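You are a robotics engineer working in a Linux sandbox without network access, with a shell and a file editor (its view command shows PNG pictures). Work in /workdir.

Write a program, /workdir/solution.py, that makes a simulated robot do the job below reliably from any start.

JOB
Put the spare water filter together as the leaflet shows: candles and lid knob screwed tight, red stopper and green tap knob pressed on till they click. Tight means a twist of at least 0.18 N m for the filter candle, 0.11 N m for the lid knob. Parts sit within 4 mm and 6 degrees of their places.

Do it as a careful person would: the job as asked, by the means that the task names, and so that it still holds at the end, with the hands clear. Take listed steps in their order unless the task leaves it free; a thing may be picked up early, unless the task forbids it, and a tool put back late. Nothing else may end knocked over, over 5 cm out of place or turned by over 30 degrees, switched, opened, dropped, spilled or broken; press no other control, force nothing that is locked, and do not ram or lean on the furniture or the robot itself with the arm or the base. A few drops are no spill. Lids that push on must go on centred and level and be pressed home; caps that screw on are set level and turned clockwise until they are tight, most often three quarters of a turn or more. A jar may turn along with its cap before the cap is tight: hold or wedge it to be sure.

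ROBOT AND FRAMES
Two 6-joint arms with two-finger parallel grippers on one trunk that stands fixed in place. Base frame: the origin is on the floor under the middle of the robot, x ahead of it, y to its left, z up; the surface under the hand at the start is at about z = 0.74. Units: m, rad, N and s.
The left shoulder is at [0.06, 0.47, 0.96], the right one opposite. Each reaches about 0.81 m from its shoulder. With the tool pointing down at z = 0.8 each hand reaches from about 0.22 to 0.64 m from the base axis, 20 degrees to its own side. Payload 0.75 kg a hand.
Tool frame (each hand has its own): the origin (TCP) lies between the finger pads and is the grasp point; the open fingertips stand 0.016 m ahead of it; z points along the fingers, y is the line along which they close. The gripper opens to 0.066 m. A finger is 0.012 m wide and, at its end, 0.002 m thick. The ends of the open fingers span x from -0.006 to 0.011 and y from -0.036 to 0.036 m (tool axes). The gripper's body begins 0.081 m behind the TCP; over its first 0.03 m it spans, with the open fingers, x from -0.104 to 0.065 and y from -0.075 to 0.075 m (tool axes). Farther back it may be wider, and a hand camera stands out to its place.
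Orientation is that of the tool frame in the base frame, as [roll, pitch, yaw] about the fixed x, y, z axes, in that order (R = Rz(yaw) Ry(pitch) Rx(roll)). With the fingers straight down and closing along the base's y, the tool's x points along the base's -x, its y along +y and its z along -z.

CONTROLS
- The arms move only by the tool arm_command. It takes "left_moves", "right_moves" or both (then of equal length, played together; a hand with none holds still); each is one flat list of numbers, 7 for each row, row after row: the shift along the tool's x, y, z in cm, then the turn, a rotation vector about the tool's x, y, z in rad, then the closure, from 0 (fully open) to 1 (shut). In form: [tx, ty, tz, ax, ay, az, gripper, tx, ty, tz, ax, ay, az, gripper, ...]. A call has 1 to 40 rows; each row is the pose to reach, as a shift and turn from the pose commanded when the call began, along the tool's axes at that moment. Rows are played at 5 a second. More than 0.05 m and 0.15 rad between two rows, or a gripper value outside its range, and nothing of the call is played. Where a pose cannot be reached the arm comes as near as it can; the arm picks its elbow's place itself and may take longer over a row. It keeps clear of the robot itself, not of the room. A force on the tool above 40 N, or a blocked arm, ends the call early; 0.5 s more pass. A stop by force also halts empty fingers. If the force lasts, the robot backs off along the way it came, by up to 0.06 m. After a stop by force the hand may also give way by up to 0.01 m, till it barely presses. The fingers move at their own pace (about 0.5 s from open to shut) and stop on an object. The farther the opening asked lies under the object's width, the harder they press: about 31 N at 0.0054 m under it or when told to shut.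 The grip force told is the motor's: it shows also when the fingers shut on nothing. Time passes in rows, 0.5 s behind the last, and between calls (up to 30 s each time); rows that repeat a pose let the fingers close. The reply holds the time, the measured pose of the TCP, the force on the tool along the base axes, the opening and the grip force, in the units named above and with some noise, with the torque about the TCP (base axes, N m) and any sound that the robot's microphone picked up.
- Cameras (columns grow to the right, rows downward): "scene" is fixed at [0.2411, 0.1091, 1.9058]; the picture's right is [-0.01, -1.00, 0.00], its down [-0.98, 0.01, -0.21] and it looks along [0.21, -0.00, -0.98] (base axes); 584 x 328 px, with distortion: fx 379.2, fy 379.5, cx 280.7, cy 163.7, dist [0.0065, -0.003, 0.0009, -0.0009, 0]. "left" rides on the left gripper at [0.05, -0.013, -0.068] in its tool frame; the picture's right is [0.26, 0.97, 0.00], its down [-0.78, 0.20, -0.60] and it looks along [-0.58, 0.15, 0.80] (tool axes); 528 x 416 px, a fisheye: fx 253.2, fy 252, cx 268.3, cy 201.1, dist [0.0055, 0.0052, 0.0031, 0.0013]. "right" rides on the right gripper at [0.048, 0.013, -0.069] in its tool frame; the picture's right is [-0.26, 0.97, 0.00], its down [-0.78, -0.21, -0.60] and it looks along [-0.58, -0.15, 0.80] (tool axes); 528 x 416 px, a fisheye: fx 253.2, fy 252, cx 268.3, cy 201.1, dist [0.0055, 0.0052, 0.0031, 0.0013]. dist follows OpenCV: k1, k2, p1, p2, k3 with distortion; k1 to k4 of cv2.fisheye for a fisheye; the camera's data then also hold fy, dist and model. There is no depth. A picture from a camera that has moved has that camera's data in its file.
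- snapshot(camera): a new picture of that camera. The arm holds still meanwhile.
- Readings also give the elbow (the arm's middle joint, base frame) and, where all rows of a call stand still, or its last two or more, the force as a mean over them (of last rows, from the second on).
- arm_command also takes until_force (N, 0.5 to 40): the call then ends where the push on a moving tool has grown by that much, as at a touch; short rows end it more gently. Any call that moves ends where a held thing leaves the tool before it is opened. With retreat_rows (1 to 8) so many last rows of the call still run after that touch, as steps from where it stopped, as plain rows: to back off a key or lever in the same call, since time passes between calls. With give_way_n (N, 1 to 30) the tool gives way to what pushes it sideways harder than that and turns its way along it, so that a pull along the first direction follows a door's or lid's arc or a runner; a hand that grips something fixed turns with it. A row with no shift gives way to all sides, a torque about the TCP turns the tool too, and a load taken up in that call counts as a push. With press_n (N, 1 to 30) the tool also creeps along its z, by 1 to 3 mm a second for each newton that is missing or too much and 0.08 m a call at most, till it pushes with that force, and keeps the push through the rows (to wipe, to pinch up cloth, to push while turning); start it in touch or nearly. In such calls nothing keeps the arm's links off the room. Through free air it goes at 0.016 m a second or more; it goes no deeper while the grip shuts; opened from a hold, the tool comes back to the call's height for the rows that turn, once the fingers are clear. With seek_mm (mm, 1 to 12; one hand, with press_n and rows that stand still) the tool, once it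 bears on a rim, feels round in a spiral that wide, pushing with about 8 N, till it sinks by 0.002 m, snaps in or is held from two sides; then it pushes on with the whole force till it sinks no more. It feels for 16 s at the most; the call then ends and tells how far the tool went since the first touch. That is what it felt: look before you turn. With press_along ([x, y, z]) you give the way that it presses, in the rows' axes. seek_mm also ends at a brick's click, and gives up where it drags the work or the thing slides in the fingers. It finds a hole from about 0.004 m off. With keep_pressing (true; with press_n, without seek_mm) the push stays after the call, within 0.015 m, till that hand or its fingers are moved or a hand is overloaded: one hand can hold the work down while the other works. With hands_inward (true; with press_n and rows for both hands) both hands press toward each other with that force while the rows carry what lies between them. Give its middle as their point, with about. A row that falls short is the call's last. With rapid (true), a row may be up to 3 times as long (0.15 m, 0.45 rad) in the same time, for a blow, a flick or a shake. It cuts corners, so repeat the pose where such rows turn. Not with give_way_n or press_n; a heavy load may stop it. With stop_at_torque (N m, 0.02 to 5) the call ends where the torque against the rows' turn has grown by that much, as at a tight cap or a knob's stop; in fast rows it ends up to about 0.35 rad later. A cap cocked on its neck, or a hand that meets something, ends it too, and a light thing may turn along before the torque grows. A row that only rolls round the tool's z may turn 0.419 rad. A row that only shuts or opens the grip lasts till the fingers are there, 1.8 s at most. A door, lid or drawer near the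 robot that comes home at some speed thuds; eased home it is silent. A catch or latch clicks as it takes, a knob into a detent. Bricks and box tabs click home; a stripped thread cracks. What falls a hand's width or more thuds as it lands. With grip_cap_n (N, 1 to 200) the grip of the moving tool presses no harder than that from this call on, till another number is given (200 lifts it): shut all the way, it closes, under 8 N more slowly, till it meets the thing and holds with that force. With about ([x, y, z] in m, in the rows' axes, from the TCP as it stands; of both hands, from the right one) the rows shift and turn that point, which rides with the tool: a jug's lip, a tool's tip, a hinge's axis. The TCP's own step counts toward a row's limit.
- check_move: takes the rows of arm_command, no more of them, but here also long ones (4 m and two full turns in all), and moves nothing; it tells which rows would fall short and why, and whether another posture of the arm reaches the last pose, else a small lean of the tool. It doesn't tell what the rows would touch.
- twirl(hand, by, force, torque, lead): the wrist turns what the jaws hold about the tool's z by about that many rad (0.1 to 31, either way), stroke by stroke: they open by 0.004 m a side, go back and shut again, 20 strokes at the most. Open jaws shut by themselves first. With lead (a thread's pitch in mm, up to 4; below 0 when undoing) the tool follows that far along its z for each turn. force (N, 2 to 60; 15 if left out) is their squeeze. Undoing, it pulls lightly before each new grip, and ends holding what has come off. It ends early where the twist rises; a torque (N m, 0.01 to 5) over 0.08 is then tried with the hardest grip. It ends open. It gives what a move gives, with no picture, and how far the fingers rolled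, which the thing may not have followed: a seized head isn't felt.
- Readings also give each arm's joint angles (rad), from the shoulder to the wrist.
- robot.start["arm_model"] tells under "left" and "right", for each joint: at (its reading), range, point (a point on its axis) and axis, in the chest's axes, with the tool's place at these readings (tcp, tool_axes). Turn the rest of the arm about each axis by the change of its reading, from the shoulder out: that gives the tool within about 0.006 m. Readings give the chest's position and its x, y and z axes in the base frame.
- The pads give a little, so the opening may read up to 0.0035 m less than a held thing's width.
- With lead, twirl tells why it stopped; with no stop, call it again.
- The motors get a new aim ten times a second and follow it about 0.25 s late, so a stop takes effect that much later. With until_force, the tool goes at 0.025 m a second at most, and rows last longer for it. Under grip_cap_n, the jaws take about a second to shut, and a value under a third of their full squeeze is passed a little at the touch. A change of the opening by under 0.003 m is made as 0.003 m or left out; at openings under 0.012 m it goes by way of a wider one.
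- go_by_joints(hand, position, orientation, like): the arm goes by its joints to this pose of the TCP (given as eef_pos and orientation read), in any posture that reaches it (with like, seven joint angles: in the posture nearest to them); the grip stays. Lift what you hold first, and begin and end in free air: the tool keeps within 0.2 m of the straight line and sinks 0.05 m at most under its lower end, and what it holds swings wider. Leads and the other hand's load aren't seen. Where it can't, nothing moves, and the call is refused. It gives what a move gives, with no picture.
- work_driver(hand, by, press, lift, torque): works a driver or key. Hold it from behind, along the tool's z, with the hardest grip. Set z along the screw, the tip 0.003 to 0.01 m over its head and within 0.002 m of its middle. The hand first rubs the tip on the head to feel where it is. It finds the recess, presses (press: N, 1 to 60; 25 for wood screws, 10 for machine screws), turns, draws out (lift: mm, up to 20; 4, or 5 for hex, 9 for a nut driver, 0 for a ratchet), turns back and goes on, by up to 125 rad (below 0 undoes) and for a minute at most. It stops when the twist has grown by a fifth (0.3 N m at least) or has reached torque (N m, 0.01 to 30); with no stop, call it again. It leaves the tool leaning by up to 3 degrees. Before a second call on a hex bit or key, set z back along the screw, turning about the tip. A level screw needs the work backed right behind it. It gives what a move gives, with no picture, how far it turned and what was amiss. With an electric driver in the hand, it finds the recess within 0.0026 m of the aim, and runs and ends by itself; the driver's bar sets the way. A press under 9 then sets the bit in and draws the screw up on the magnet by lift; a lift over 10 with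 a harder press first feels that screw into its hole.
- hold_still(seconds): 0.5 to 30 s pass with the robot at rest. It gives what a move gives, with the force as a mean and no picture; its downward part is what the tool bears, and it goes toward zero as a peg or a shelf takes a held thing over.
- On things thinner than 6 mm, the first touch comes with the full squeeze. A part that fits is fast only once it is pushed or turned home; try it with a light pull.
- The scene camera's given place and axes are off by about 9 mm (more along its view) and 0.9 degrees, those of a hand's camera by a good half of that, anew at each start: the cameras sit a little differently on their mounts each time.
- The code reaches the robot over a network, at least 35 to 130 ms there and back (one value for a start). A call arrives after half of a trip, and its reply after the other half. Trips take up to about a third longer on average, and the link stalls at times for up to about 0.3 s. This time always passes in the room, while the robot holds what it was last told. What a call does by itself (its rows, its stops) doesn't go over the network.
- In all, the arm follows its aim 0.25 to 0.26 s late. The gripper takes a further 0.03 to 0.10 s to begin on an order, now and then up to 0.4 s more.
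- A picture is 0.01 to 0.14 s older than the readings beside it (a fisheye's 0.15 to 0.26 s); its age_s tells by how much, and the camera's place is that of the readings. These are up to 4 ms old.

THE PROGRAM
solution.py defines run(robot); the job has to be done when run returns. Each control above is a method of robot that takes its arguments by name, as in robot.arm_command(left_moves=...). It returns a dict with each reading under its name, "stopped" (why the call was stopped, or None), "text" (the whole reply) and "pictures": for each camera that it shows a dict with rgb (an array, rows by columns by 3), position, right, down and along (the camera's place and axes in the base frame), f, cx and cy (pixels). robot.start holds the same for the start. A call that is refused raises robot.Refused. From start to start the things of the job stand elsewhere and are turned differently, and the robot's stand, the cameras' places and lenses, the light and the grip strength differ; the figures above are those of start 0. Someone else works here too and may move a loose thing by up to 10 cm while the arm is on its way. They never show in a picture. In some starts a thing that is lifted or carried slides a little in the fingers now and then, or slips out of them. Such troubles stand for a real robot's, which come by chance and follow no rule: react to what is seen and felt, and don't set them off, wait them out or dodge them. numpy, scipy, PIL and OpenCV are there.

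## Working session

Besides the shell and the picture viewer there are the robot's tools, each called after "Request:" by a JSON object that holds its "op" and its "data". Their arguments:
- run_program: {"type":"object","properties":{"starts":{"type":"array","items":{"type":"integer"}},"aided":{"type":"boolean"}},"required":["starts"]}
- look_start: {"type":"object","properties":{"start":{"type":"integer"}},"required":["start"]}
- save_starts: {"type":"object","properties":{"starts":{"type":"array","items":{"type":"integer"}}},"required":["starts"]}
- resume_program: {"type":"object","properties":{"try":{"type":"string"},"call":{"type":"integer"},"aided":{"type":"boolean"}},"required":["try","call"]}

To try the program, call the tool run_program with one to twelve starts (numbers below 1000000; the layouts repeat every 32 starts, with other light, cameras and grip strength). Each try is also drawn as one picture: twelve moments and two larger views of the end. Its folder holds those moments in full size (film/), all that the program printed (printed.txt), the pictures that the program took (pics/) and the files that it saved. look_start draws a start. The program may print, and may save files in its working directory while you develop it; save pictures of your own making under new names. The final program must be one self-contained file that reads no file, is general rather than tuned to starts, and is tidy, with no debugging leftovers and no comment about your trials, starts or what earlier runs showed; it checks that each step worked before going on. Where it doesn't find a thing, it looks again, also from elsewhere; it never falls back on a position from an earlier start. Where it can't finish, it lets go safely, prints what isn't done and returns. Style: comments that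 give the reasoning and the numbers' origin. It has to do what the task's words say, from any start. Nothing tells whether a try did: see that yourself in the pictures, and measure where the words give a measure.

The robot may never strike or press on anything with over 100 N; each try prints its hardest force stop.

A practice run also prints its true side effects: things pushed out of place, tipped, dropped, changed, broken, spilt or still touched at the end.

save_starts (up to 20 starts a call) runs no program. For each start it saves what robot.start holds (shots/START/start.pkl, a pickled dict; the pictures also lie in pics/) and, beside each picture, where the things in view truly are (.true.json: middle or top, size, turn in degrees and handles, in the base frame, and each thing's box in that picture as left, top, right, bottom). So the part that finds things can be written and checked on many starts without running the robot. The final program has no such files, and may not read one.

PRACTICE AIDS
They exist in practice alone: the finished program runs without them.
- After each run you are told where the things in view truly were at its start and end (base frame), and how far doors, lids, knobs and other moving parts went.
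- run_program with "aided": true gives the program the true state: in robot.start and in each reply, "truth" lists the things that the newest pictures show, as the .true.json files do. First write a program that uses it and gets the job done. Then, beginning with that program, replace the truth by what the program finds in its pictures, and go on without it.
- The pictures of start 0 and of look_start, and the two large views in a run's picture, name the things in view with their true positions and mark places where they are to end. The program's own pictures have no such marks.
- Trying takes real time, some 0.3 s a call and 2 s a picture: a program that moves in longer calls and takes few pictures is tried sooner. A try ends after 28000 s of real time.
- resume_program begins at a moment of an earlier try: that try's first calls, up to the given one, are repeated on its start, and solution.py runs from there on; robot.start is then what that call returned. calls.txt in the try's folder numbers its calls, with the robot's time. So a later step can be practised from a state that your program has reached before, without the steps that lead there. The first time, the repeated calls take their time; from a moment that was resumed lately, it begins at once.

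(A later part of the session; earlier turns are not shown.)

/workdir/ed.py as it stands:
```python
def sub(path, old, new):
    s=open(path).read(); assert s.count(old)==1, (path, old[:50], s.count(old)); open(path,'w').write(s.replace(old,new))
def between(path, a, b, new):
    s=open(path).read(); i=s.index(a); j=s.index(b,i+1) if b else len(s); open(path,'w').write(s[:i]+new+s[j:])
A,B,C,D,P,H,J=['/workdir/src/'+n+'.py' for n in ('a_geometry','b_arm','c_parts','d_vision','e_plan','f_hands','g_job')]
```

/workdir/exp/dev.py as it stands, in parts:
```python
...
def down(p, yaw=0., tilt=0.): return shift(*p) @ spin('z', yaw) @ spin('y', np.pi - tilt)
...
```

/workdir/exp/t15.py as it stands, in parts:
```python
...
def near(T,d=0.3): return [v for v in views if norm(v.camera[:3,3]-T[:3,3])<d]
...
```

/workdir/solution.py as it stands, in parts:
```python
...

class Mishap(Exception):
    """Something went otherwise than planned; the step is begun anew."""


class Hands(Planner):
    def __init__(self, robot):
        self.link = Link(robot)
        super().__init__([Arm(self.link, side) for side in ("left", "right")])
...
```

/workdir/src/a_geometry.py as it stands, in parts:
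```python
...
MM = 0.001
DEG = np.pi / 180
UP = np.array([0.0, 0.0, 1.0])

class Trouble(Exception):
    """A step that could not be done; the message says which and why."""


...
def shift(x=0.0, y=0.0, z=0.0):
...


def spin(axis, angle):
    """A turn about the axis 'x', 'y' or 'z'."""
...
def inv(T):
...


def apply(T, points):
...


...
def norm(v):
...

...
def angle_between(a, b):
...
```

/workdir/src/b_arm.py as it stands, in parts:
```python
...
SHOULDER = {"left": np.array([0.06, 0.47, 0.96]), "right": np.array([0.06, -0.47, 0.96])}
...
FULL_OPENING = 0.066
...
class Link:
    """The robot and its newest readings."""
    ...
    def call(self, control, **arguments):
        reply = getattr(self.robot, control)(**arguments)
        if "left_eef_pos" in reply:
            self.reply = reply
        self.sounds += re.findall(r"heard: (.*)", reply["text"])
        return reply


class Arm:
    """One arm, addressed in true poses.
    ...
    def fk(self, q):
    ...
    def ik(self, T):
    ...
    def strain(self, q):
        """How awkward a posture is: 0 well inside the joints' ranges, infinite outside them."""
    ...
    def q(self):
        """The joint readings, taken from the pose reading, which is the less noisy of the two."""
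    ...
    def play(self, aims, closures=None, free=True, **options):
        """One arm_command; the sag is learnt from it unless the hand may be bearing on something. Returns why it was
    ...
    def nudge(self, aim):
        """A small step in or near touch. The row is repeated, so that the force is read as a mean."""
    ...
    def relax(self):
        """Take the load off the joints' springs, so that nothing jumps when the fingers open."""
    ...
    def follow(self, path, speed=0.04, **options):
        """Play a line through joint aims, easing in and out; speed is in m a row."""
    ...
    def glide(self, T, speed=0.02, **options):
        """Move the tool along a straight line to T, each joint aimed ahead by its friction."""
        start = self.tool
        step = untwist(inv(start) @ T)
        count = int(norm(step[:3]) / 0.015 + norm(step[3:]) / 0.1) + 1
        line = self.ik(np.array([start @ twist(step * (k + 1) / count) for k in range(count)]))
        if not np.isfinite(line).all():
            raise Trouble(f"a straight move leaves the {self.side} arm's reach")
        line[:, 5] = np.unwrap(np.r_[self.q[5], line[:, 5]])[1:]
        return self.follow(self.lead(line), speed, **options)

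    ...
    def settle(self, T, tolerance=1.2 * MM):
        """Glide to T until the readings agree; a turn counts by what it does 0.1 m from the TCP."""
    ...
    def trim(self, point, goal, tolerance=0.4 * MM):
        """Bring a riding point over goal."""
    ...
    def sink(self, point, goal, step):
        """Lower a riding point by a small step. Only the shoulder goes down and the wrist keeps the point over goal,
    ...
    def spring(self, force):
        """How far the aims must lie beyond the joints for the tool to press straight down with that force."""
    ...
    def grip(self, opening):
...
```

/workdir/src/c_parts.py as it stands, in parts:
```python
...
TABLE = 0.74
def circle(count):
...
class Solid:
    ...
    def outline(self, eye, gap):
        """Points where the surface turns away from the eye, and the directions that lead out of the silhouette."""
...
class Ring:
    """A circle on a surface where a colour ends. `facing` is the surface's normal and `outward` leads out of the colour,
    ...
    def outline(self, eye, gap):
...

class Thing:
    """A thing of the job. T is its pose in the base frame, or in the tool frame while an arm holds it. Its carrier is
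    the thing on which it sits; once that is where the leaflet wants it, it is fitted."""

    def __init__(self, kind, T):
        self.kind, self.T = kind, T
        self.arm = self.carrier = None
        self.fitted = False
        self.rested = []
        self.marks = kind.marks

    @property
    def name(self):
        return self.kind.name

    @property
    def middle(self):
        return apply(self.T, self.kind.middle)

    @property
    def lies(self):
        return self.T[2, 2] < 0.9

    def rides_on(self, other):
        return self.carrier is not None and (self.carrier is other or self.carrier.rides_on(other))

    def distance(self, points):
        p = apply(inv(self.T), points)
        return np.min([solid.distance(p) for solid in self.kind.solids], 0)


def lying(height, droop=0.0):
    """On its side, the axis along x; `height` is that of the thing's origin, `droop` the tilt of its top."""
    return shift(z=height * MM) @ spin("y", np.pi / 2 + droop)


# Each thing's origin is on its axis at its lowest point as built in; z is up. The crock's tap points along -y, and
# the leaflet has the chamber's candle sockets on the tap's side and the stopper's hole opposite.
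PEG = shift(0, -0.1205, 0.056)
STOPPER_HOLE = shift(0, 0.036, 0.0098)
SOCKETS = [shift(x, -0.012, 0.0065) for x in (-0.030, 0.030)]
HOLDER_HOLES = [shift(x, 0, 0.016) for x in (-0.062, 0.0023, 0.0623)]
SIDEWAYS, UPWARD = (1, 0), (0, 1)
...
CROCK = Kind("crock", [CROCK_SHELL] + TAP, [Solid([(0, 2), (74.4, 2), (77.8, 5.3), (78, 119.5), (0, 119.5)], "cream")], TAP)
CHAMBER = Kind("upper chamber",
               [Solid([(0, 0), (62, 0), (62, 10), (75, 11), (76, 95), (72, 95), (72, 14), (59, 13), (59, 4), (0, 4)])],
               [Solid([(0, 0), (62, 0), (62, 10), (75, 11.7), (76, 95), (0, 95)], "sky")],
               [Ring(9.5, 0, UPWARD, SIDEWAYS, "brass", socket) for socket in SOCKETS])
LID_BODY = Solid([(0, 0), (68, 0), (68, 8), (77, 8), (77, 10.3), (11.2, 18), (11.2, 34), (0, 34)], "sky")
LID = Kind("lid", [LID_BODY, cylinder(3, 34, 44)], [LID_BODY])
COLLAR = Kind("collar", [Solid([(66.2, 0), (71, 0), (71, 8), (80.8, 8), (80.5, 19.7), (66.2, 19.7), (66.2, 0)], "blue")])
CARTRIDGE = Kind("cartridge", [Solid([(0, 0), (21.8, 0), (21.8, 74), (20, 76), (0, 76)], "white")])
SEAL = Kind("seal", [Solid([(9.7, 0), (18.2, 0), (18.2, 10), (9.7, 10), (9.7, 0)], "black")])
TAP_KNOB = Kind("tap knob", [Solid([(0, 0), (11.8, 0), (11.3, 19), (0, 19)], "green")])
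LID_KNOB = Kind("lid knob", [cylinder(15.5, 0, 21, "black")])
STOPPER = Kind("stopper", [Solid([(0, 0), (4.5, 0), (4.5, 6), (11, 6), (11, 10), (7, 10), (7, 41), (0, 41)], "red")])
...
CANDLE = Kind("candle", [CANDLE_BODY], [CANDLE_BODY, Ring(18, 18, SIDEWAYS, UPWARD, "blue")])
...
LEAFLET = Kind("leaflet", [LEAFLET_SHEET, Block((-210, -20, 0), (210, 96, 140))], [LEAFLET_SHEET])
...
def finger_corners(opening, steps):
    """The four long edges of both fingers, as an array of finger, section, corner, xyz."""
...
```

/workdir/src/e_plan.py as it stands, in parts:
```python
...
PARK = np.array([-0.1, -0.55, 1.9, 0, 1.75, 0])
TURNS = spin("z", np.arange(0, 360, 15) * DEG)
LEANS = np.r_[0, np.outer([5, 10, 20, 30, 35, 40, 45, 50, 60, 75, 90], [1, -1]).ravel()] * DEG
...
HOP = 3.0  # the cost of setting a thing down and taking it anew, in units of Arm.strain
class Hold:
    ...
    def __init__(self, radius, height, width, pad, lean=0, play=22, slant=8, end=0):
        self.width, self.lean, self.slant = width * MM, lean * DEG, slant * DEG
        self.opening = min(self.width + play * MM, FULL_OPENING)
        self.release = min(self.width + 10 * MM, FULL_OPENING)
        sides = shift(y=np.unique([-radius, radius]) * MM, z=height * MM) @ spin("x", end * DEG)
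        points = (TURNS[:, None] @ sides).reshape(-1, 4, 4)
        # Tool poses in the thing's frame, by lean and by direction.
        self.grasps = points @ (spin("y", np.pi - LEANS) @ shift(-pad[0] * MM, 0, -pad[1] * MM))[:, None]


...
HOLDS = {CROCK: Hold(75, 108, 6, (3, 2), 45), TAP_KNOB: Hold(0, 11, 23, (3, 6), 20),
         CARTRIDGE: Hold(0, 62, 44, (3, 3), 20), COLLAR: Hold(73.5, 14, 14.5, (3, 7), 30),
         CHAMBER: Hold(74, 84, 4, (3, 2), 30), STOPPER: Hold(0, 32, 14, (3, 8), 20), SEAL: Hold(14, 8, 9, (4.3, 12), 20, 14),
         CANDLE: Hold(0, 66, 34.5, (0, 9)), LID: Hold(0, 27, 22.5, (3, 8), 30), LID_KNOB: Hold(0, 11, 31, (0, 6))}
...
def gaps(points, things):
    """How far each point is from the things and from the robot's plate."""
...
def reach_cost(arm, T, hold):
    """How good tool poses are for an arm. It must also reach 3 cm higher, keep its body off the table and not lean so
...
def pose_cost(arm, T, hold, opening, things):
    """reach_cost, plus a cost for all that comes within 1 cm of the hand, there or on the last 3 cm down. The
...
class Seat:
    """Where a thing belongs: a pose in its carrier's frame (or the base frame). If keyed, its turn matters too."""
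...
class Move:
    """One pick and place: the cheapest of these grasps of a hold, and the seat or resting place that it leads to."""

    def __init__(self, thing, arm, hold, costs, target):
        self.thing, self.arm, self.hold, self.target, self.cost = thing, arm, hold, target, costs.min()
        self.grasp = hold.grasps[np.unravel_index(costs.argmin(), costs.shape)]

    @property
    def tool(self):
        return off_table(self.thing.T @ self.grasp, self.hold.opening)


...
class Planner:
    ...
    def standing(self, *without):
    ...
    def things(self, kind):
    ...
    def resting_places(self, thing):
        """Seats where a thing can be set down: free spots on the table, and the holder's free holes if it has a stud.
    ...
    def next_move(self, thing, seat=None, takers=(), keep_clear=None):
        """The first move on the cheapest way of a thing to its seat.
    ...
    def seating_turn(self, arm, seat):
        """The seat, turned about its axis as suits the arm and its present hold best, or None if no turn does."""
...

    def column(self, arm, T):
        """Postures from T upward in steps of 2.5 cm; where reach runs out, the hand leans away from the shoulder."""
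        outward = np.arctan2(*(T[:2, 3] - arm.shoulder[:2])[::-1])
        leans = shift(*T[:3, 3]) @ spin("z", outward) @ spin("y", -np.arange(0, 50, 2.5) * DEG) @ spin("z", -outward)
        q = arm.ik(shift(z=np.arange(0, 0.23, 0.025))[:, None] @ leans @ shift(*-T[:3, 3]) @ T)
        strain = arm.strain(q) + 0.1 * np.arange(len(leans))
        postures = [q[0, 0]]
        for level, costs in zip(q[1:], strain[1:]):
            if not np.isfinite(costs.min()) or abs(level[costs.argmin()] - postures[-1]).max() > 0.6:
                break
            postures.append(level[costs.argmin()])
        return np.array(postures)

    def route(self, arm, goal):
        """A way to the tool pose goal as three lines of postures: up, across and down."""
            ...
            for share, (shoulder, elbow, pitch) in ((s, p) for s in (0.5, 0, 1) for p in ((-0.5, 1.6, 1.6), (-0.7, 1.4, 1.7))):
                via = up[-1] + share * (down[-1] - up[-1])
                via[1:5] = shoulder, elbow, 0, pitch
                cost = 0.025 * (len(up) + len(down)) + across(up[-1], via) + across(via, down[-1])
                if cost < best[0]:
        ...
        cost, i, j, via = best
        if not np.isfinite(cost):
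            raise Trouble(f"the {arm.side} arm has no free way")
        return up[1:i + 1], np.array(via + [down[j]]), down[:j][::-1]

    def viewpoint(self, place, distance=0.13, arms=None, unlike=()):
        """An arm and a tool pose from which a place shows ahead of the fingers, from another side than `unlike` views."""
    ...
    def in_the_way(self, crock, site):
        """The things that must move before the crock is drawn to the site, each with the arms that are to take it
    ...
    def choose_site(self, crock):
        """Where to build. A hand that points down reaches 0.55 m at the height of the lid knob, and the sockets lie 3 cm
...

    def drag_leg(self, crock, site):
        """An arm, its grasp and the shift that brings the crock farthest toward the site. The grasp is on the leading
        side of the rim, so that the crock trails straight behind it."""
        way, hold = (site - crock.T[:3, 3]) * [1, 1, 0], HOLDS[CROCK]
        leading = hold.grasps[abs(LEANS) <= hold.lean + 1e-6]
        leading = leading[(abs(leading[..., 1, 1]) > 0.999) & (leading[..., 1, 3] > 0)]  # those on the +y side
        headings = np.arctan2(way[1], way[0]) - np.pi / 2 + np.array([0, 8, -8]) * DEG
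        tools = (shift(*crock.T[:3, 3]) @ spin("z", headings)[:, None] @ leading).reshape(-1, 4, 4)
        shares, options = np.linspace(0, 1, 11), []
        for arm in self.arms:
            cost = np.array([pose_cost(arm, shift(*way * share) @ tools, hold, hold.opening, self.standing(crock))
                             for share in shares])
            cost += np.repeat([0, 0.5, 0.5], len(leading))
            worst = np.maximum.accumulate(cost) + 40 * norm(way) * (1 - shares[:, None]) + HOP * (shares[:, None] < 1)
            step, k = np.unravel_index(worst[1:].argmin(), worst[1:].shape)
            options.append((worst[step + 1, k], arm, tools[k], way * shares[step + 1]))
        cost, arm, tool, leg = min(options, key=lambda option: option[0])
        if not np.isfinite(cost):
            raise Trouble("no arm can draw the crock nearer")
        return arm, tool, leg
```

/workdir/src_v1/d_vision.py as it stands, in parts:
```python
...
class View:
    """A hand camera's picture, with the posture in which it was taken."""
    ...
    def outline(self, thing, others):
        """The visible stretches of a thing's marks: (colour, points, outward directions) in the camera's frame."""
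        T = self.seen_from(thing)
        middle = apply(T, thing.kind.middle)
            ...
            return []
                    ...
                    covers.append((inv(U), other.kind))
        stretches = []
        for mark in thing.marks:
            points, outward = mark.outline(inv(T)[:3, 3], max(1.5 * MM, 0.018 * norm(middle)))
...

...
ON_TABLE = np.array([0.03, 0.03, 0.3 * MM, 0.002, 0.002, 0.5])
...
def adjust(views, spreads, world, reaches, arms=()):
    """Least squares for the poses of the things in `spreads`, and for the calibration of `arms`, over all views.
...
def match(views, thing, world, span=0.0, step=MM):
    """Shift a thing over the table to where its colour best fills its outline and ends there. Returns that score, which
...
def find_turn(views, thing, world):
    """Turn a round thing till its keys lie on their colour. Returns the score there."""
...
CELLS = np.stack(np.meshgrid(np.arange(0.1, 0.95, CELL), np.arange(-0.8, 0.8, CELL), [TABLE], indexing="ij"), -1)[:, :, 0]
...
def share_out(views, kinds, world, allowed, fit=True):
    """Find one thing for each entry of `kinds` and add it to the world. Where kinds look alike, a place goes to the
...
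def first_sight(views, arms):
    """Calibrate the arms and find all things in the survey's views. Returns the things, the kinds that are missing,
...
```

```bash
cd /workdir; cp -r src src_v2; python3 - <<'EOF'
from ed import *
between(C,'class Thing:','def lying','''class Thing:
    """A thing of the job. T is its pose in the base frame, or in the tool frame while an arm holds it. It moves with
    its carrier, the thing on which it sits. There it may be fitted (as the leaflet wants it), and fast (screwed or
    snapped on) too."""

    def __init__(self, kind, T):
        self.kind, self.marks = kind, kind.marks
        self.carrier, self.offset = None, T
        self.arm = self.hold = None
        self.fitted = self.fast = False
        self.rested = []

    @property
    def T(self):
        return self.offset if self.carrier is None else self.carrier.T @ self.offset

    @T.setter
    def T(self, T):
        self.offset = T if self.carrier is None else inv(self.carrier.T) @ T

    def put(self, T, carrier=None, arm=None):
        self.carrier, self.arm = carrier, arm
        self.T = T

    @property
    def name(self):
        return self.kind.name

    @property
    def middle(self):
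        return apply(self.T, self.kind.middle)

    @property
    def lies(self):
        return self.T[2, 2] < 0.9

    @property
    def root(self):
        return self if self.carrier is None else self.carrier.root

    def distance(self, points):
        p = apply(inv(self.T), points)
        return np.min([solid.distance(p) for solid in self.kind.solids], 0)


''')
sub(C,'''STOPPER_HOLE = shift(0, 0.036, 0.0098)
SOCKETS = [shift(x, -0.012, 0.0065) for x in (-0.030, 0.030)]''','''STOPPER_HOLE = shift(0, 0.036)
SOCKETS = [shift(x, -0.012) for x in (-0.030, 0.030)]''')
sub(C,'[Ring(9.5, 0, UPWARD, SIDEWAYS, "brass", socket)','[Ring(9.5, 6.5, UPWARD, SIDEWAYS, "brass", socket)')
sub(D,'''        """The visible stretches of a thing's marks: (colour, points, outward directions) in the camera's frame."""
''','''        """The visible stretches of a thing's marks, and of the parts that are fast on it: (colour, points, outward
        directions) in the camera's frame."""
''')
sub(D,'''        stretches = []
        for mark in thing.marks:''','''        stretches = [stretch for part in others if part.fast and part.carrier is thing for stretch in self.outline(part, others)]
        for mark in thing.marks:''')
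sub(A,'''class Trouble(Exception):
    """A step that could not be done; the message says which and why."""
''','''class Mishap(Exception):
    """Something went otherwise than planned; the step is begun anew."""


class Trouble(Exception):
    """A step that cannot be done; the message says why."""
''')
sub(B,'''        reply = getattr(self.robot, control)(**arguments)
''','''        try:
            reply = getattr(self.robot, control)(**arguments)
        except self.robot.Refused as refusal:
            raise Mishap(f"{control} was refused: {refusal}") from refusal
''')
sub(B,'raise Trouble(f"a straight move','raise Mishap(f"a straight move')
sub(P,'''        self.release = min(self.width + 10 * MM, FULL_OPENING)
''','''        self.release = min(self.width + 10 * MM, FULL_OPENING)
        # The full squeeze comes 5.4 mm under the width, and the pads give by 3.5 mm; under 12 mm the jaws simply shut.
        self.squeeze = self.width - 10 * MM if width > 22 else 0
''')
sub(P,'''    def column(self, arm, T):''','''    def place_aside(self, arm):
        """The nearest resting place that suits the present hold on a thing."""
        thing, places = arm.held, self.resting_places(arm.held)
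        poses = np.array([place.T for place in places]).reshape(-1, 1, 4, 4)
        cost = reach_cost(arm, poses @ TURNS @ inv(thing.T), thing.hold).min(1) + 3 * norm(poses[:, 0, :3, 3] - arm.tool[:3, 3])
        for k in np.argsort(cost)[:20]:
            if self.seating_turn(arm, places[k]):
                return places[k]
        raise Trouble(f"there is no place to put the {thing.name} down")

    def column(self, arm, T):''')
sub(P,'raise Trouble(f"the {arm.side} arm has no free way")','raise Mishap(f"the {arm.side} arm has no free way")')
EOF
cat > src/f_hands.py <<'EOF'


# ----------------------------------------------------------------------------
# Looking, taking and setting down
# ----------------------------------------------------------------------------

# Tool places (x, y, z), yaws and leans from which the right hand's camera sees its half of the table from all sides; the
# left hand takes the mirror image. They differ in every joint, which is what shows the joints' offsets.
SURVEY = [(0.24, -0.50, 0.99, -0.2, 0.0), (0.46, -0.56, 0.96, 1.5, 0.0), (0.50, -0.38, 0.98, -0.5, -0.1),
          (0.42, -0.30, 0.96, 0.9, 0.45), (0.30, -0.28, 1.08, 0.5, -0.25), (0.20, -0.22, 0.98, 0.0, 0.1),
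          (0.27, -0.06, 0.98, 1.0, 0.0), (0.43, -0.10, 0.98, -1.2, -0.1), (0.44, -0.13, 0.97, 2.5, -0.2)]
SEEN = 0.22  # the least score of match() that shows a thing to be there
# Freedoms for adjust(): a thing that was seen before, one seen a moment ago, one that may sit askew on its seat, and one
# in the hand, which the pads centre and square up.
NEARBY = np.array([2 * MM, 2 * MM, 1.5 * MM, 0.01, 0.01, 0.05])
JUST_SEEN = np.array([0.7 * MM, 0.7 * MM, 0.7 * MM, 0.003, 0.003, 0.01])
ASKEW = np.array([3 * MM, 3 * MM, 3 * MM, 0.04, 0.04, 0.1])
IN_HAND = np.array([1.5 * MM, 0.7 * MM, 1 * MM, 0.007, 0.01, 0.01])
# Where a hole is felt for, from where it is seen. The holes leave about 1 mm of play all round.
PECKS = np.vstack([np.zeros(3), 1.6 * MM * circle(6), 3 * MM * circle(10)])
# The push while screwing (N). With a friction of 0.35 at the chamber's radius it keeps the chamber or the lid from
# turning along up to 0.4 N m, twice the twist asked for.
PUSH = 16


def upright(T):
    return shift(*T[:3, 3]) @ spin("z", np.arctan2(T[1, 0], T[0, 0]))


class Hands(Planner):
    def __init__(self, robot):
        self.link = Link(robot)
        super().__init__([Arm(self.link, side) for side in ("left", "right")])

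    # Moving

    def travel(self, arm, T):
        """Take the tool to T, with the other arm out of the way."""
        for other in self.arms:
            if other is not arm:
                self.park(other)
        self.go(arm, T)
        arm.settle(T, 2 * MM)

    def park(self, arm):
        if abs(arm.q - PARK).max() > 0.1:
            self.go(arm, arm.fk(PARK))

    def go(self, arm, T):
        for line, speed in zip(self.route(arm, T), (0.025, 0.04, 0.02)):
            stopped = len(line) and arm.follow(arm.lead(line), speed)
            if stopped:
                raise Mishap(f"the {arm.side} arm was stopped: {stopped}")

    def lower(self, arm, T, near=5 * MM, force=6):
        """Go down to T, or till something bears with that force. Returns how far above T the tool stays.

        Friction sets the robot's own gentle stops off in free air, so from `near` on the arm goes in steps of 1.3 mm,
        each of which adds 8 N at most."""
        point = np.zeros(3) if arm.held is None else arm.held.T[:3, 3]
        goal = apply(T, point)

        def height():
            return apply(arm.tool, point)[2] - goal[2]

        if height() > near + 2 * MM and arm.glide(shift(z=near) @ T, until_force=15):
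            return height()
        free = arm.load
        for _ in range(int(height() / MM) + 6):
            before = height()
            if before < 0.6 * MM or arm.sink(point, goal, min(before, 1.3 * MM)):
                break
            if arm.load - free > force and before - height() < 0.6 * MM:
                break
        return height()

    def above(self, arm, T, height):
        """T raised by that height, or by as much of it as the arm reaches."""
        raised = shift(z=np.linspace(height, 0, 6)) @ T
        return raised[np.argmax(np.isfinite(arm.strain(arm.ik(raised))))]

    # Looking

    def look(self, arm):
        arm.play(arm.aim[None])  # the picture is older than the readings, so the arm has to be at rest before it
        return View(arm, self.link.call("snapshot", camera=arm.side)["pictures"][arm.side])

    def views_of(self, place, count, distance=0.13, arms=None):
        views = []
        for _ in range(count):
            choice = self.viewpoint(place, distance, arms, views)
            if choice:
                self.travel(*choice)
                choice[0].grip(FULL_OPENING)
                views.append(self.look(choice[0]))
        return views

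    def look_round(self):
        places = [np.array([x, y, TABLE + 0.03]) for y in (0.45, 0.25, 0.08, -0.08, -0.25, -0.45) for x in (0.32, 0.56)]
        return [view for place in places for view in self.views_of(place, 1, 0.18)]

    def survey(self):
        views = []
        for arm in self.arms:
            arm.follow([PARK])
        for arm in self.arms:
            for x, y, z, yaw, lean in SURVEY:
                arm.follow([arm.ik(shift(x, y * arm.sign, z) @ spin("z", yaw * arm.sign) @ spin("y", np.pi - lean))])
                views.append(self.look(arm))
            arm.follow([arm.ik(shift(0.35, -0.3 * arm.sign, 1.05) @ spin("y", np.pi)), PARK])
        self.world, missing, self.table = first_sight(views, self.arms)
        if missing:
            missing = share_out(self.look_round(), missing, self.world, self.table > 5 * MM)
        for kind in missing:
            if kind is not LEAFLET:
                raise Trouble(f"the {kind.name} is not to be found")

    def sighted(self, thing, views, freedom=NEARBY, span=10 * MM, least=SEEN):
        """Refit a thing near where it is believed to be. If it does not show there, the belief is left as it was."""
        before, best = thing.T, (-1, thing.T)
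        for reach in (0, span)[:1 + (span > 0)]:
            thing.T = before
            match(views, thing, self.world, reach, span / 4 + MM)
            adjust(views, {thing: freedom}, self.world, (16, 10, 5, 3, 2)[thing.arm is None:])
            score = match(views, thing, self.world)
            if score > best[0] + 0.1:
                best = (score, thing.T)
        thing.score = best[0]
        thing.T = best[1] if thing.score > least else before
        return thing.score > least

    def confirm(self, thing, views, freedom=NEARBY, span=10 * MM):
        if not self.sighted(thing, views, freedom, span):
            self.find_again(thing)
            raise Mishap(f"the {thing.name} was not where it had been")

    def orient(self, thing):
        """See how the crock or the chamber is turned; the chamber's sockets show from well above it only."""
        views = self.views_of(apply(thing.T, [0, 0, 0.12 if thing.kind is CROCK else 0.01]), 2, 0.13 if thing.kind is CROCK else 0.2)
        self.confirm(thing, views, ON_TABLE, 0.03)
        find_turn(views, thing, self.world)
        self.sighted(thing, views, ON_TABLE, 0)

    def find_again(self, thing):
        """Look for a thing that is not where it was believed to be: near there first, then over the whole table."""
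        last = thing.middle * [1, 1, 0] + TABLE * UP
        views = self.views_of(apply(thing.T, thing.kind.middle) + thing.kind.height / 2 * UP, 3, 0.17)
        group = [other for other in self.world if other.root is thing.root]
        if len(group) > 1:
            # Things that sit on each other are moved together, so the whole group is tried at all places nearby.
            before = thing.root.T
            twin = Thing(thing.kind, thing.T)
            match(views, twin, [other for other in self.world if other not in group], 0.11, 5 * MM)
            thing.root.T = twin.T @ inv(thing.T) @ before
            if self.sighted(thing, views):
                return
            thing.root.T = before
        others = [other for other in self.world if other is not thing]
        if (share_out(views, [thing.kind], others, (self.table > 5 * MM) & (norm(CELLS - last) < 0.2))
                and share_out(self.look_round(), [thing.kind], others, self.table > 5 * MM)):
            raise Trouble(f"the {thing.name} is not to be found")
        thing.put(others[-1].T)
        thing.marks, thing.fitted = thing.kind.marks, False

    # Taking and setting down

    def grasp(self, move):
        """Close the fingers on a thing, after a look at it from 5 cm over the grasp."""
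        arm, thing, hold = move.arm, move.thing, move.hold
        self.travel(arm, self.above(arm, move.tool, 0.05))
        arm.grip(hold.opening)
        self.confirm(thing, [self.look(arm)])
        arm.settle(self.above(arm, move.tool, 0.02))
        if self.lower(arm, move.tool) > 3 * MM:
            raise Mishap(f"the hand met something on its way to the {thing.name}")
        arm.trim(np.zeros(3), move.tool[:3, 3], 1.2 * MM)
        self.close_on(arm, thing, hold)

    def close_on(self, arm, thing, hold):
        arm.grip(hold.squeeze)
        if not -6 * MM < arm.width - hold.width < 4 * MM:
            arm.grip(hold.opening)
            raise Mishap(f"the fingers did not close on the {thing.name}")
        arm.grip_width = arm.width

    def take(self, move):
        """Grasp a thing, lift it and see how it lies in the hand."""
        arm, thing = move.arm, move.thing
        self.grasp(move)
        # What hangs to one side of the pads may pivot between them; what hangs straight below them keeps its tilt.
        thing.freedom = IN_HAND * ([1, 1, 1, 3, 5, 3] if thing.lies or thing.kind.reach > 0.07 else 1)
        held = inv(arm.tool) @ thing.T
        # The pads bring the place that they hold to the middle between them.
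        thing.put(shift(y=-apply(held, move.grasp[:3, 3])[1]) @ held, arm=arm)
        arm.held, thing.hold = thing, move.hold
        arm.glide(self.above(arm, arm.tool, 0.03), 0.01)
        self.look_in_hand(arm)

    def check_hold(self, arm):
        if arm.width < arm.grip_width - 2.5 * MM:
            raise Mishap(f"the {arm.held.name} slipped out of the fingers")

    def look_in_hand(self, arm):
        view = self.look(arm)
        self.check_hold(arm)
        self.sighted(arm.held, [view], arm.held.freedom, span=0, least=0.05)
        return view

    def let_go(self, arm, seat):
        thing = arm.held
        arm.relax()
        thing.put(arm.tool @ thing.T)
        arm.held = None
        self.back_off(arm)
        thing.put(seat.T, seat.carrier)

    def back_off(self, arm):
        """Open the fingers as far as leaves them the most room, and rise off what they held."""
        way = self.column(arm, arm.tool)[:2]
        openings = np.minimum(arm.width + np.arange(8, 25, 2) * MM, FULL_OPENING)
        room = [gaps(apply(arm.fk(way), finger_corners(opening, 3).reshape(-1, 3)), self.standing()).min()
                for opening in openings]
        arm.grip(openings[np.argmax(room)])
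        arm.glide(arm.fk(way[-1]), 0.008)

    def hover(self, arm, seat, depth):
        """Carry the held thing to a place over a seat that takes it `depth` deep, with a look at both from clear above
        the carrier and another from close by. Returns the seat as turned to suit the hand."""
        thing, carrier = arm.held, seat.carrier
        seat = self.seating_turn(arm, seat)
        if seat is None:
            raise Mishap(f"the {thing.name} lies awkwardly in the hand")
        heights = [depth + 0.015]
        if carrier and carrier.kind.height - seat.offset[2, 3] > 0.03:
            heights.insert(0, carrier.kind.height - seat.offset[2, 3] + 0.015)
        for height in heights:
            self.travel(arm, self.above(arm, seat.T @ inv(thing.T), height))
            view = self.look_in_hand(arm)
            if carrier and not self.sighted(carrier, [view], JUST_SEEN, span=0, least=0.12) and carrier.in_sight > 50:
                raise Mishap(f"the {carrier.name} is not where it was")
        return seat

    def feel_in(self, arm, seat, depth, proud=0.0):
        """Lower the held thing into a seat that takes it `depth` deep, but for the last `proud` of that. Where it lands
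        on the rim, it is lifted and tried a little to the side; dragging it over the rim would turn it in the fingers."""
        thing = arm.held
        for offset in PECKS:
            goal = shift(*offset) @ seat.T
            T = goal @ inv(thing.T)
            arm.settle(shift(z=depth + 4 * MM) @ T)
            arm.trim(thing.T[:3, 3], goal[:3, 3])
            height = self.lower(arm, shift(z=-5 * MM) @ T, depth + 9 * MM) - 5 * MM
            self.check_hold(arm)
            if height < -4.3 * MM:
                raise Mishap(f"nothing is under the {thing.name}")
            if height < (depth + proud) / 2:
                return
            arm.relax()
            arm.glide(shift(z=6 * MM) @ arm.tool)
        raise Mishap(f"the {thing.name} does not go in")

    def set_down(self, arm, place):
        thing = arm.held
        thing.rested.append(apply(place.T, thing.kind.middle))
        depth = thing.kind.stud if place.carrier else 0
        place = self.hover(arm, place, depth)
        if place.carrier:
            self.feel_in(arm, place, depth)
        elif self.lower(arm, shift(z=-3 * MM) @ place.T @ inv(thing.T), 8 * MM, 4) > 9 * MM:
            raise Mishap(f"something is under the {thing.name}")
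        self.let_go(arm, place)

    def free_hands(self):
        """After a mishap: lift the hands off the work, put down what they hold and look for what they have lost."""
        for arm in self.arms:
            thing = arm.held
            if abs(arm.q - PARK).max() > 0.1:
                arm.relax()
                arm.glide(self.above(arm, arm.tool, 0.025), 0.008)
            if thing and arm.width < arm.grip_width - 2.5 * MM:
                thing.put(shift(*arm.tool[:2, 3], TABLE) @ thing.kind.rests[0])
                arm.held = None
                self.find_again(thing)
            elif thing:
                self.set_down(arm, self.place_aside(arm))

    # Fastening

    def press(self, arm, most):
        """Press the held thing straight down, 2 N harder each time, till it snaps in."""
        start, lead, heard = arm.tool, arm.aim - arm.q, len(self.link.sounds)
        for force in np.arange(2, 1.5 * most, 2):
            sunk = start[2, 3] - arm.tool[2, 3]
            if "snap" in self.link.sounds[heard:] or arm.load > most or sunk > 6 * MM:
                break
            arm.nudge(arm.ik(shift(z=-sunk) @ start) + lead + arm.spring(force))
        if "snap" not in self.link.sounds[heard:]:
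            raise Mishap(f"the {arm.held.name} did not click")

    def turning(self, arm, centre, angles, push=PUSH):
        """Aims that turn the held part on by these angles, clockwise about the upright through centre, and push it down."""
        part = arm.tool @ arm.held.T
        lag = arm.sign * (arm.aim - arm.sag - arm.q)[5]
        parts = shift(*(centre - part[:3, 3])[:2]) @ upright(part) @ spin("z", -lag - np.asarray(angles))
        return arm.ik(parts @ inv(arm.held.T)) + arm.sag + arm.spring(push)

    def regrip(self, arm, centre):
        """Wind the wrist back. The fingers open by 3 mm a side only, since the chamber's rim is near."""
        thing = arm.held
        arm.relax()
        part = shift(*centre[:2], (arm.tool @ thing.T)[2, 3])
        arm.grip(thing.hold.width + 6 * MM)
        arm.follow([np.r_[arm.aim[:5], -2.6 * arm.sign]])
        arm.trim(np.zeros(3), centre)
        self.close_on(arm, thing, thing.hold)
        thing.T = inv(arm.tool) @ part

    def screw(self, arm, tight):
        """Turn the held part down its thread till it takes the twist `tight`, on top of what it takes to run free.

        The twist rises by about 1.2 N m a rad at the end, and the robot's stop comes 0.2 rad late; so that stop only
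        says when to go on in steps of 0.04 rad, each with a reading at rest."""
        thing, centre = arm.held, (arm.tool @ arm.held.T)[:3, 3]
        idle, careful, sunk = [0.05], 0, 0.0
        for stroke in range(12):
            arm.nudge(self.turning(arm, centre, 0))
            top, first = arm.tool[2, 3], arm.q[5]
            while arm.sign * arm.q[5] < (2.75 if careful else 2.3):
                if careful:
                    stopped = arm.nudge(self.turning(arm, centre, 0.04))
                else:
                    count = min(14, int((2.55 - arm.sign * arm.q[5]) / 0.11))
                    stopped = arm.play(self.turning(arm, centre, 0.11 * np.arange(1, count + 1)), free=False, stop_at_torque=0.14)
                self.check_hold(arm)
                excess = arm.twist - np.median(idle)
                if careful and excess > tight:
                    return sunk + top - arm.tool[2, 3]
                if stopped or excess > 0.06:
                    careful = 4
                elif careful:
                    careful -= 1
                else:
                    idle.append(arm.twist)
            sunk += top - arm.tool[2, 3]
            self.regrip(arm, centre)
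        raise Trouble(f"the {thing.name} does not get tight")
EOF
cat > src/g_job.py <<'EOF'


# ----------------------------------------------------------------------------
# The job
# ----------------------------------------------------------------------------

class Job(Hands):
    def one(self, kind):
        return self.things(kind)[0]

    def loose(self, kind):
        """The thing of this kind that is to be fitted next: the nearest to the right arm, as that clears the way."""
        return min((thing for thing in self.things(kind) if not thing.fitted),
                   key=lambda thing: norm(thing.middle - SHOULDER["right"]))

    def carry_out(self, move, seat=None):
        """Make a move; one that leads to `seat` ends with the thing in the hand. The seat's carrier is looked at first,
        and by the same arm, so that this arm's errors cancel."""
        target = move.target
        if target.carrier:
            self.confirm(target.carrier, self.views_of(target.T[:3, 3] + 0.015 * UP, 2, 0.13, [move.arm]))
        self.take(move)
        if target is not seat:
            self.set_down(move.arm, target)

    def insert(self, thing, seat, depth, proud=0.0):
        """Bring a thing to its seat and feel it in (see feel_in). Returns the arm that still holds it, and the seat."""
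        for _ in range(8):
            self.carry_out(self.next_move(thing, seat), seat)
            if thing.arm:
                seat = self.hover(thing.arm, seat, depth)
                self.feel_in(thing.arm, seat, depth, proud)
                return thing.arm, seat
        raise Mishap(f"the {thing.name} cannot be brought to its place")

    def misfit(self, thing, seat):
        """The pose of a thing in its seat's frame, from two looks at it and its carrier."""
        views = self.views_of(apply(thing.T, thing.kind.height * UP), 2)
        self.sighted(seat.carrier, views, JUST_SEEN, span=0)
        self.confirm(thing, views, ASKEW)
        return inv(seat.T) @ thing.T

    def lay_on(self, thing, seat, depth):
        """Fit a part that only rests on its carrier. Caught on the rim, one side of it would stay 8 mm high or more,
        which is 3 degrees of tilt."""
        self.let_go(*self.insert(thing, seat, depth))
        error = self.misfit(thing, seat)
        if norm(error[:2, 3]) > 3.5 * MM or error[2, 3] > 3.5 * MM or angle_between(error[:3, 2], UP) > 2 * DEG:
            raise Mishap(f"the {thing.name} sits askew")
        thing.fitted = True

    def snap_on(self, thing, seat, depth, proud, most):
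        arm, seat = self.insert(thing, seat, depth, proud)
        self.press(arm, most)
        self.let_go(arm, seat)
        thing.fitted = thing.fast = True

    def screw_on(self, thing, seat, depth, thread, tight):
        arm, seat = self.insert(thing, seat, depth, thread)
        thing.sunk = self.screw(arm, tight)
        self.let_go(arm, seat)
        thing.fitted = thing.fast = True

    # The steps

    def place_crock(self):
        """The crock stands too far out for a hand to point down over it, and is too heavy to lift: it is drawn nearer."""
        crock = self.one(CROCK)
        if crock.marks is CROCK.marks:
            self.orient(crock)
        site = self.choose_site(crock)
        for _ in range(20):
            if norm((crock.T[:3, 3] - site)[:2]) < 0.012:
                crock.fitted = True
                return
            hindrances = self.in_the_way(crock, site)
            if hindrances and not crock.rested:
                thing, takers, allowed = hindrances[0]
                self.carry_out(self.next_move(thing, takers=takers, keep_clear=allowed))
            else:
                self.drag(crock, site)
        raise Mishap("the crock does not come to the building site")

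    def drag(self, crock, site):
        move, leg = self.drag_leg(crock, site)
        arm = move.arm
        self.grasp(move)
        start, sag, held = arm.tool, arm.sag, inv(arm.tool) @ crock.T
        for share in np.r_[np.linspace(0, 1, int(norm(leg) / 0.04) + 2)[1:], 1]:
            if arm.glide(shift(*leg * share) @ start, 0.01):
                break
        arm.sag = sag  # what was learnt meanwhile holds the crock's drag
        arm.relax()
        crock.T = upright(shift(z=TABLE - (arm.tool @ held)[2, 3]) @ arm.tool @ held)
        crock.rested.append(crock.middle)
        self.back_off(arm)
        self.orient(crock)

    def fit_tap_knob(self):
        # It clicks at about 16 N; from 22 N on, a push on the tap tips the crock.
        self.snap_on(self.loose(TAP_KNOB), Seat(self.one(CROCK), PEG), 7 * MM, 1 * MM, most=20)

    def fit_cartridge(self):
        cartridge = self.loose(CARTRIDGE)
        self.let_go(*self.insert(cartridge, Seat(self.one(CROCK), shift(z=0.022)), 13 * MM))
        cartridge.fitted = True

    def fit_collar(self):
        collar = self.loose(COLLAR)
        self.lay_on(collar, Seat(self.one(CROCK), shift(z=0.112)), 8 * MM)
        collar.offset = shift(*collar.offset[:3, 3])  # it is round, so it can hand the crock's turn on to the chamber

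    def fit_chamber(self):
        chamber = self.loose(CHAMBER)
        if chamber.marks is CHAMBER.marks:
            self.orient(chamber)
        self.lay_on(chamber, Seat(self.one(COLLAR), shift(z=0.0097), keyed=True), 10 * MM)

    def fit_stopper(self):
        # It clicks at about 21 N.
        self.snap_on(self.loose(STOPPER), Seat(self.one(CHAMBER), STOPPER_HOLE @ shift(z=0.0038)), 6 * MM, 2 * MM, most=28)

    def fit_seal(self, socket):
        seal = self.loose(SEAL)
        arm, seat = self.insert(seal, Seat(self.one(CHAMBER), socket @ shift(z=0.003)), 5.5 * MM, 2.5 * MM)
        self.let_go(arm, seat)
        seal.fitted = True

    def fit_candle(self, socket):
        self.screw_on(self.loose(CANDLE), Seat(self.one(CHAMBER), socket @ shift(z=0.004)), 13 * MM, 5.5 * MM, 0.18 + 0.05)

    def fit_lid(self):
        self.lay_on(self.loose(LID), Seat(self.one(CHAMBER), shift(z=0.087)), 8 * MM)

    def fit_lid_knob(self):
        self.screw_on(self.loose(LID_KNOB), Seat(self.one(LID), shift(z=0.034)), 14 * MM, 10 * MM, 0.11 + 0.05)

    def steps(self):
        """The leaflet's steps, in its order."""
        return [("find the parts", self.survey), ("place the crock", self.place_crock),
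                ("press the tap knob on", self.fit_tap_knob), ("put the cartridge in", self.fit_cartridge),
                ("put the collar on", self.fit_collar), ("put the upper chamber on", self.fit_chamber),
                ("press the stopper in", self.fit_stopper),
                ("put the first seal on", lambda: self.fit_seal(SOCKETS[0])),
                ("put the second seal on", lambda: self.fit_seal(SOCKETS[1])),
                ("screw the first candle in", lambda: self.fit_candle(SOCKETS[0])),
                ("screw the second candle in", lambda: self.fit_candle(SOCKETS[1])),
                ("put the lid on", self.fit_lid), ("screw the lid knob on", self.fit_lid_knob),
                ("take the hands away", lambda: [self.park(arm) for arm in self.arms])]

    def persist(self, step):
        """Do a step; after a mishap, free the hands and begin it anew."""
        for attempt in range(6):
            try:
                if attempt:
                    self.free_hands()
                return step()
            except Mishap as mishap:
                print(f"{mishap}; trying again")
        raise Trouble("it went wrong too often")
EOF
python3 - <<'EOF'
import sys; sys.path.insert(0,'/workdir')
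from ed import *
between(P,'    def drag_leg',None,'''    def drag_leg(self, crock, site):
        """The grasp (as a move) and the shift that bring the crock farthest toward the site. The grasp is on the
        leading side of the rim, so that the crock trails straight behind it."""
        way, hold = (site - crock.T[:3, 3]) * [1, 1, 0], HOLDS[CROCK]
        leading = hold.grasps[abs(LEANS) <= hold.lean + 1e-6]
        leading = leading[(abs(leading[..., 1, 1]) > 0.999) & (leading[..., 1, 3] > 0)]  # those on the +y side
        headings = np.arctan2(way[1], way[0]) - np.pi / 2 + np.array([0, 8, -8]) * DEG
        tools = (shift(*crock.T[:3, 3]) @ spin("z", headings)[:, None] @ leading).reshape(-1, 4, 4)
        shares, options = np.linspace(0, 1, 11), []
        others = [thing for thing in self.standing() if thing.root is not crock]
        for arm in self.arms:
            cost = np.array([pose_cost(arm, shift(*way * share) @ tools, hold, hold.opening, others) for share in shares])
            cost += np.repeat([0, 0.5, 0.5], len(leading))
            worst = np.maximum.accumulate(cost) + 40 * norm(way) * (1 - shares[:, None]) + HOP * (shares[:, None] < 1)
            leg = way * shares[1 + worst[1:].min(1).argmin()]
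            options.append((Move(crock, arm, hold, worst[1:].min(0), None, inv(crock.T) @ tools), leg))
        move, leg = min(options, key=lambda option: option[0].cost)
        if not np.isfinite(move.cost):
            raise Trouble("no arm can draw the crock nearer")
        return move, leg
''')
sub(P,'''    def __init__(self, thing, arm, hold, costs, target):
        self.thing, self.arm, self.hold, self.target, self.cost = thing, arm, hold, target, costs.min()
        self.grasp = hold.grasps[np.unravel_index(costs.argmin(), costs.shape)]''','''    def __init__(self, thing, arm, hold, costs, target, grasps=None):
        self.thing, self.arm, self.hold, self.target, self.cost = thing, arm, hold, target, costs.min()
        self.grasp = (hold.grasps if grasps is None else grasps)[np.unravel_index(costs.argmin(), costs.shape)]''')
sub(P,'''    """One pick and place: the cheapest of these grasps of a hold, and''','''    """One pick and place: the cheapest of a hold's grasps (or of those given), and''')
EOF
sed -n 1,200p src/e_plan.py | grep -n "fitted" 
```

```text
(no output)
```

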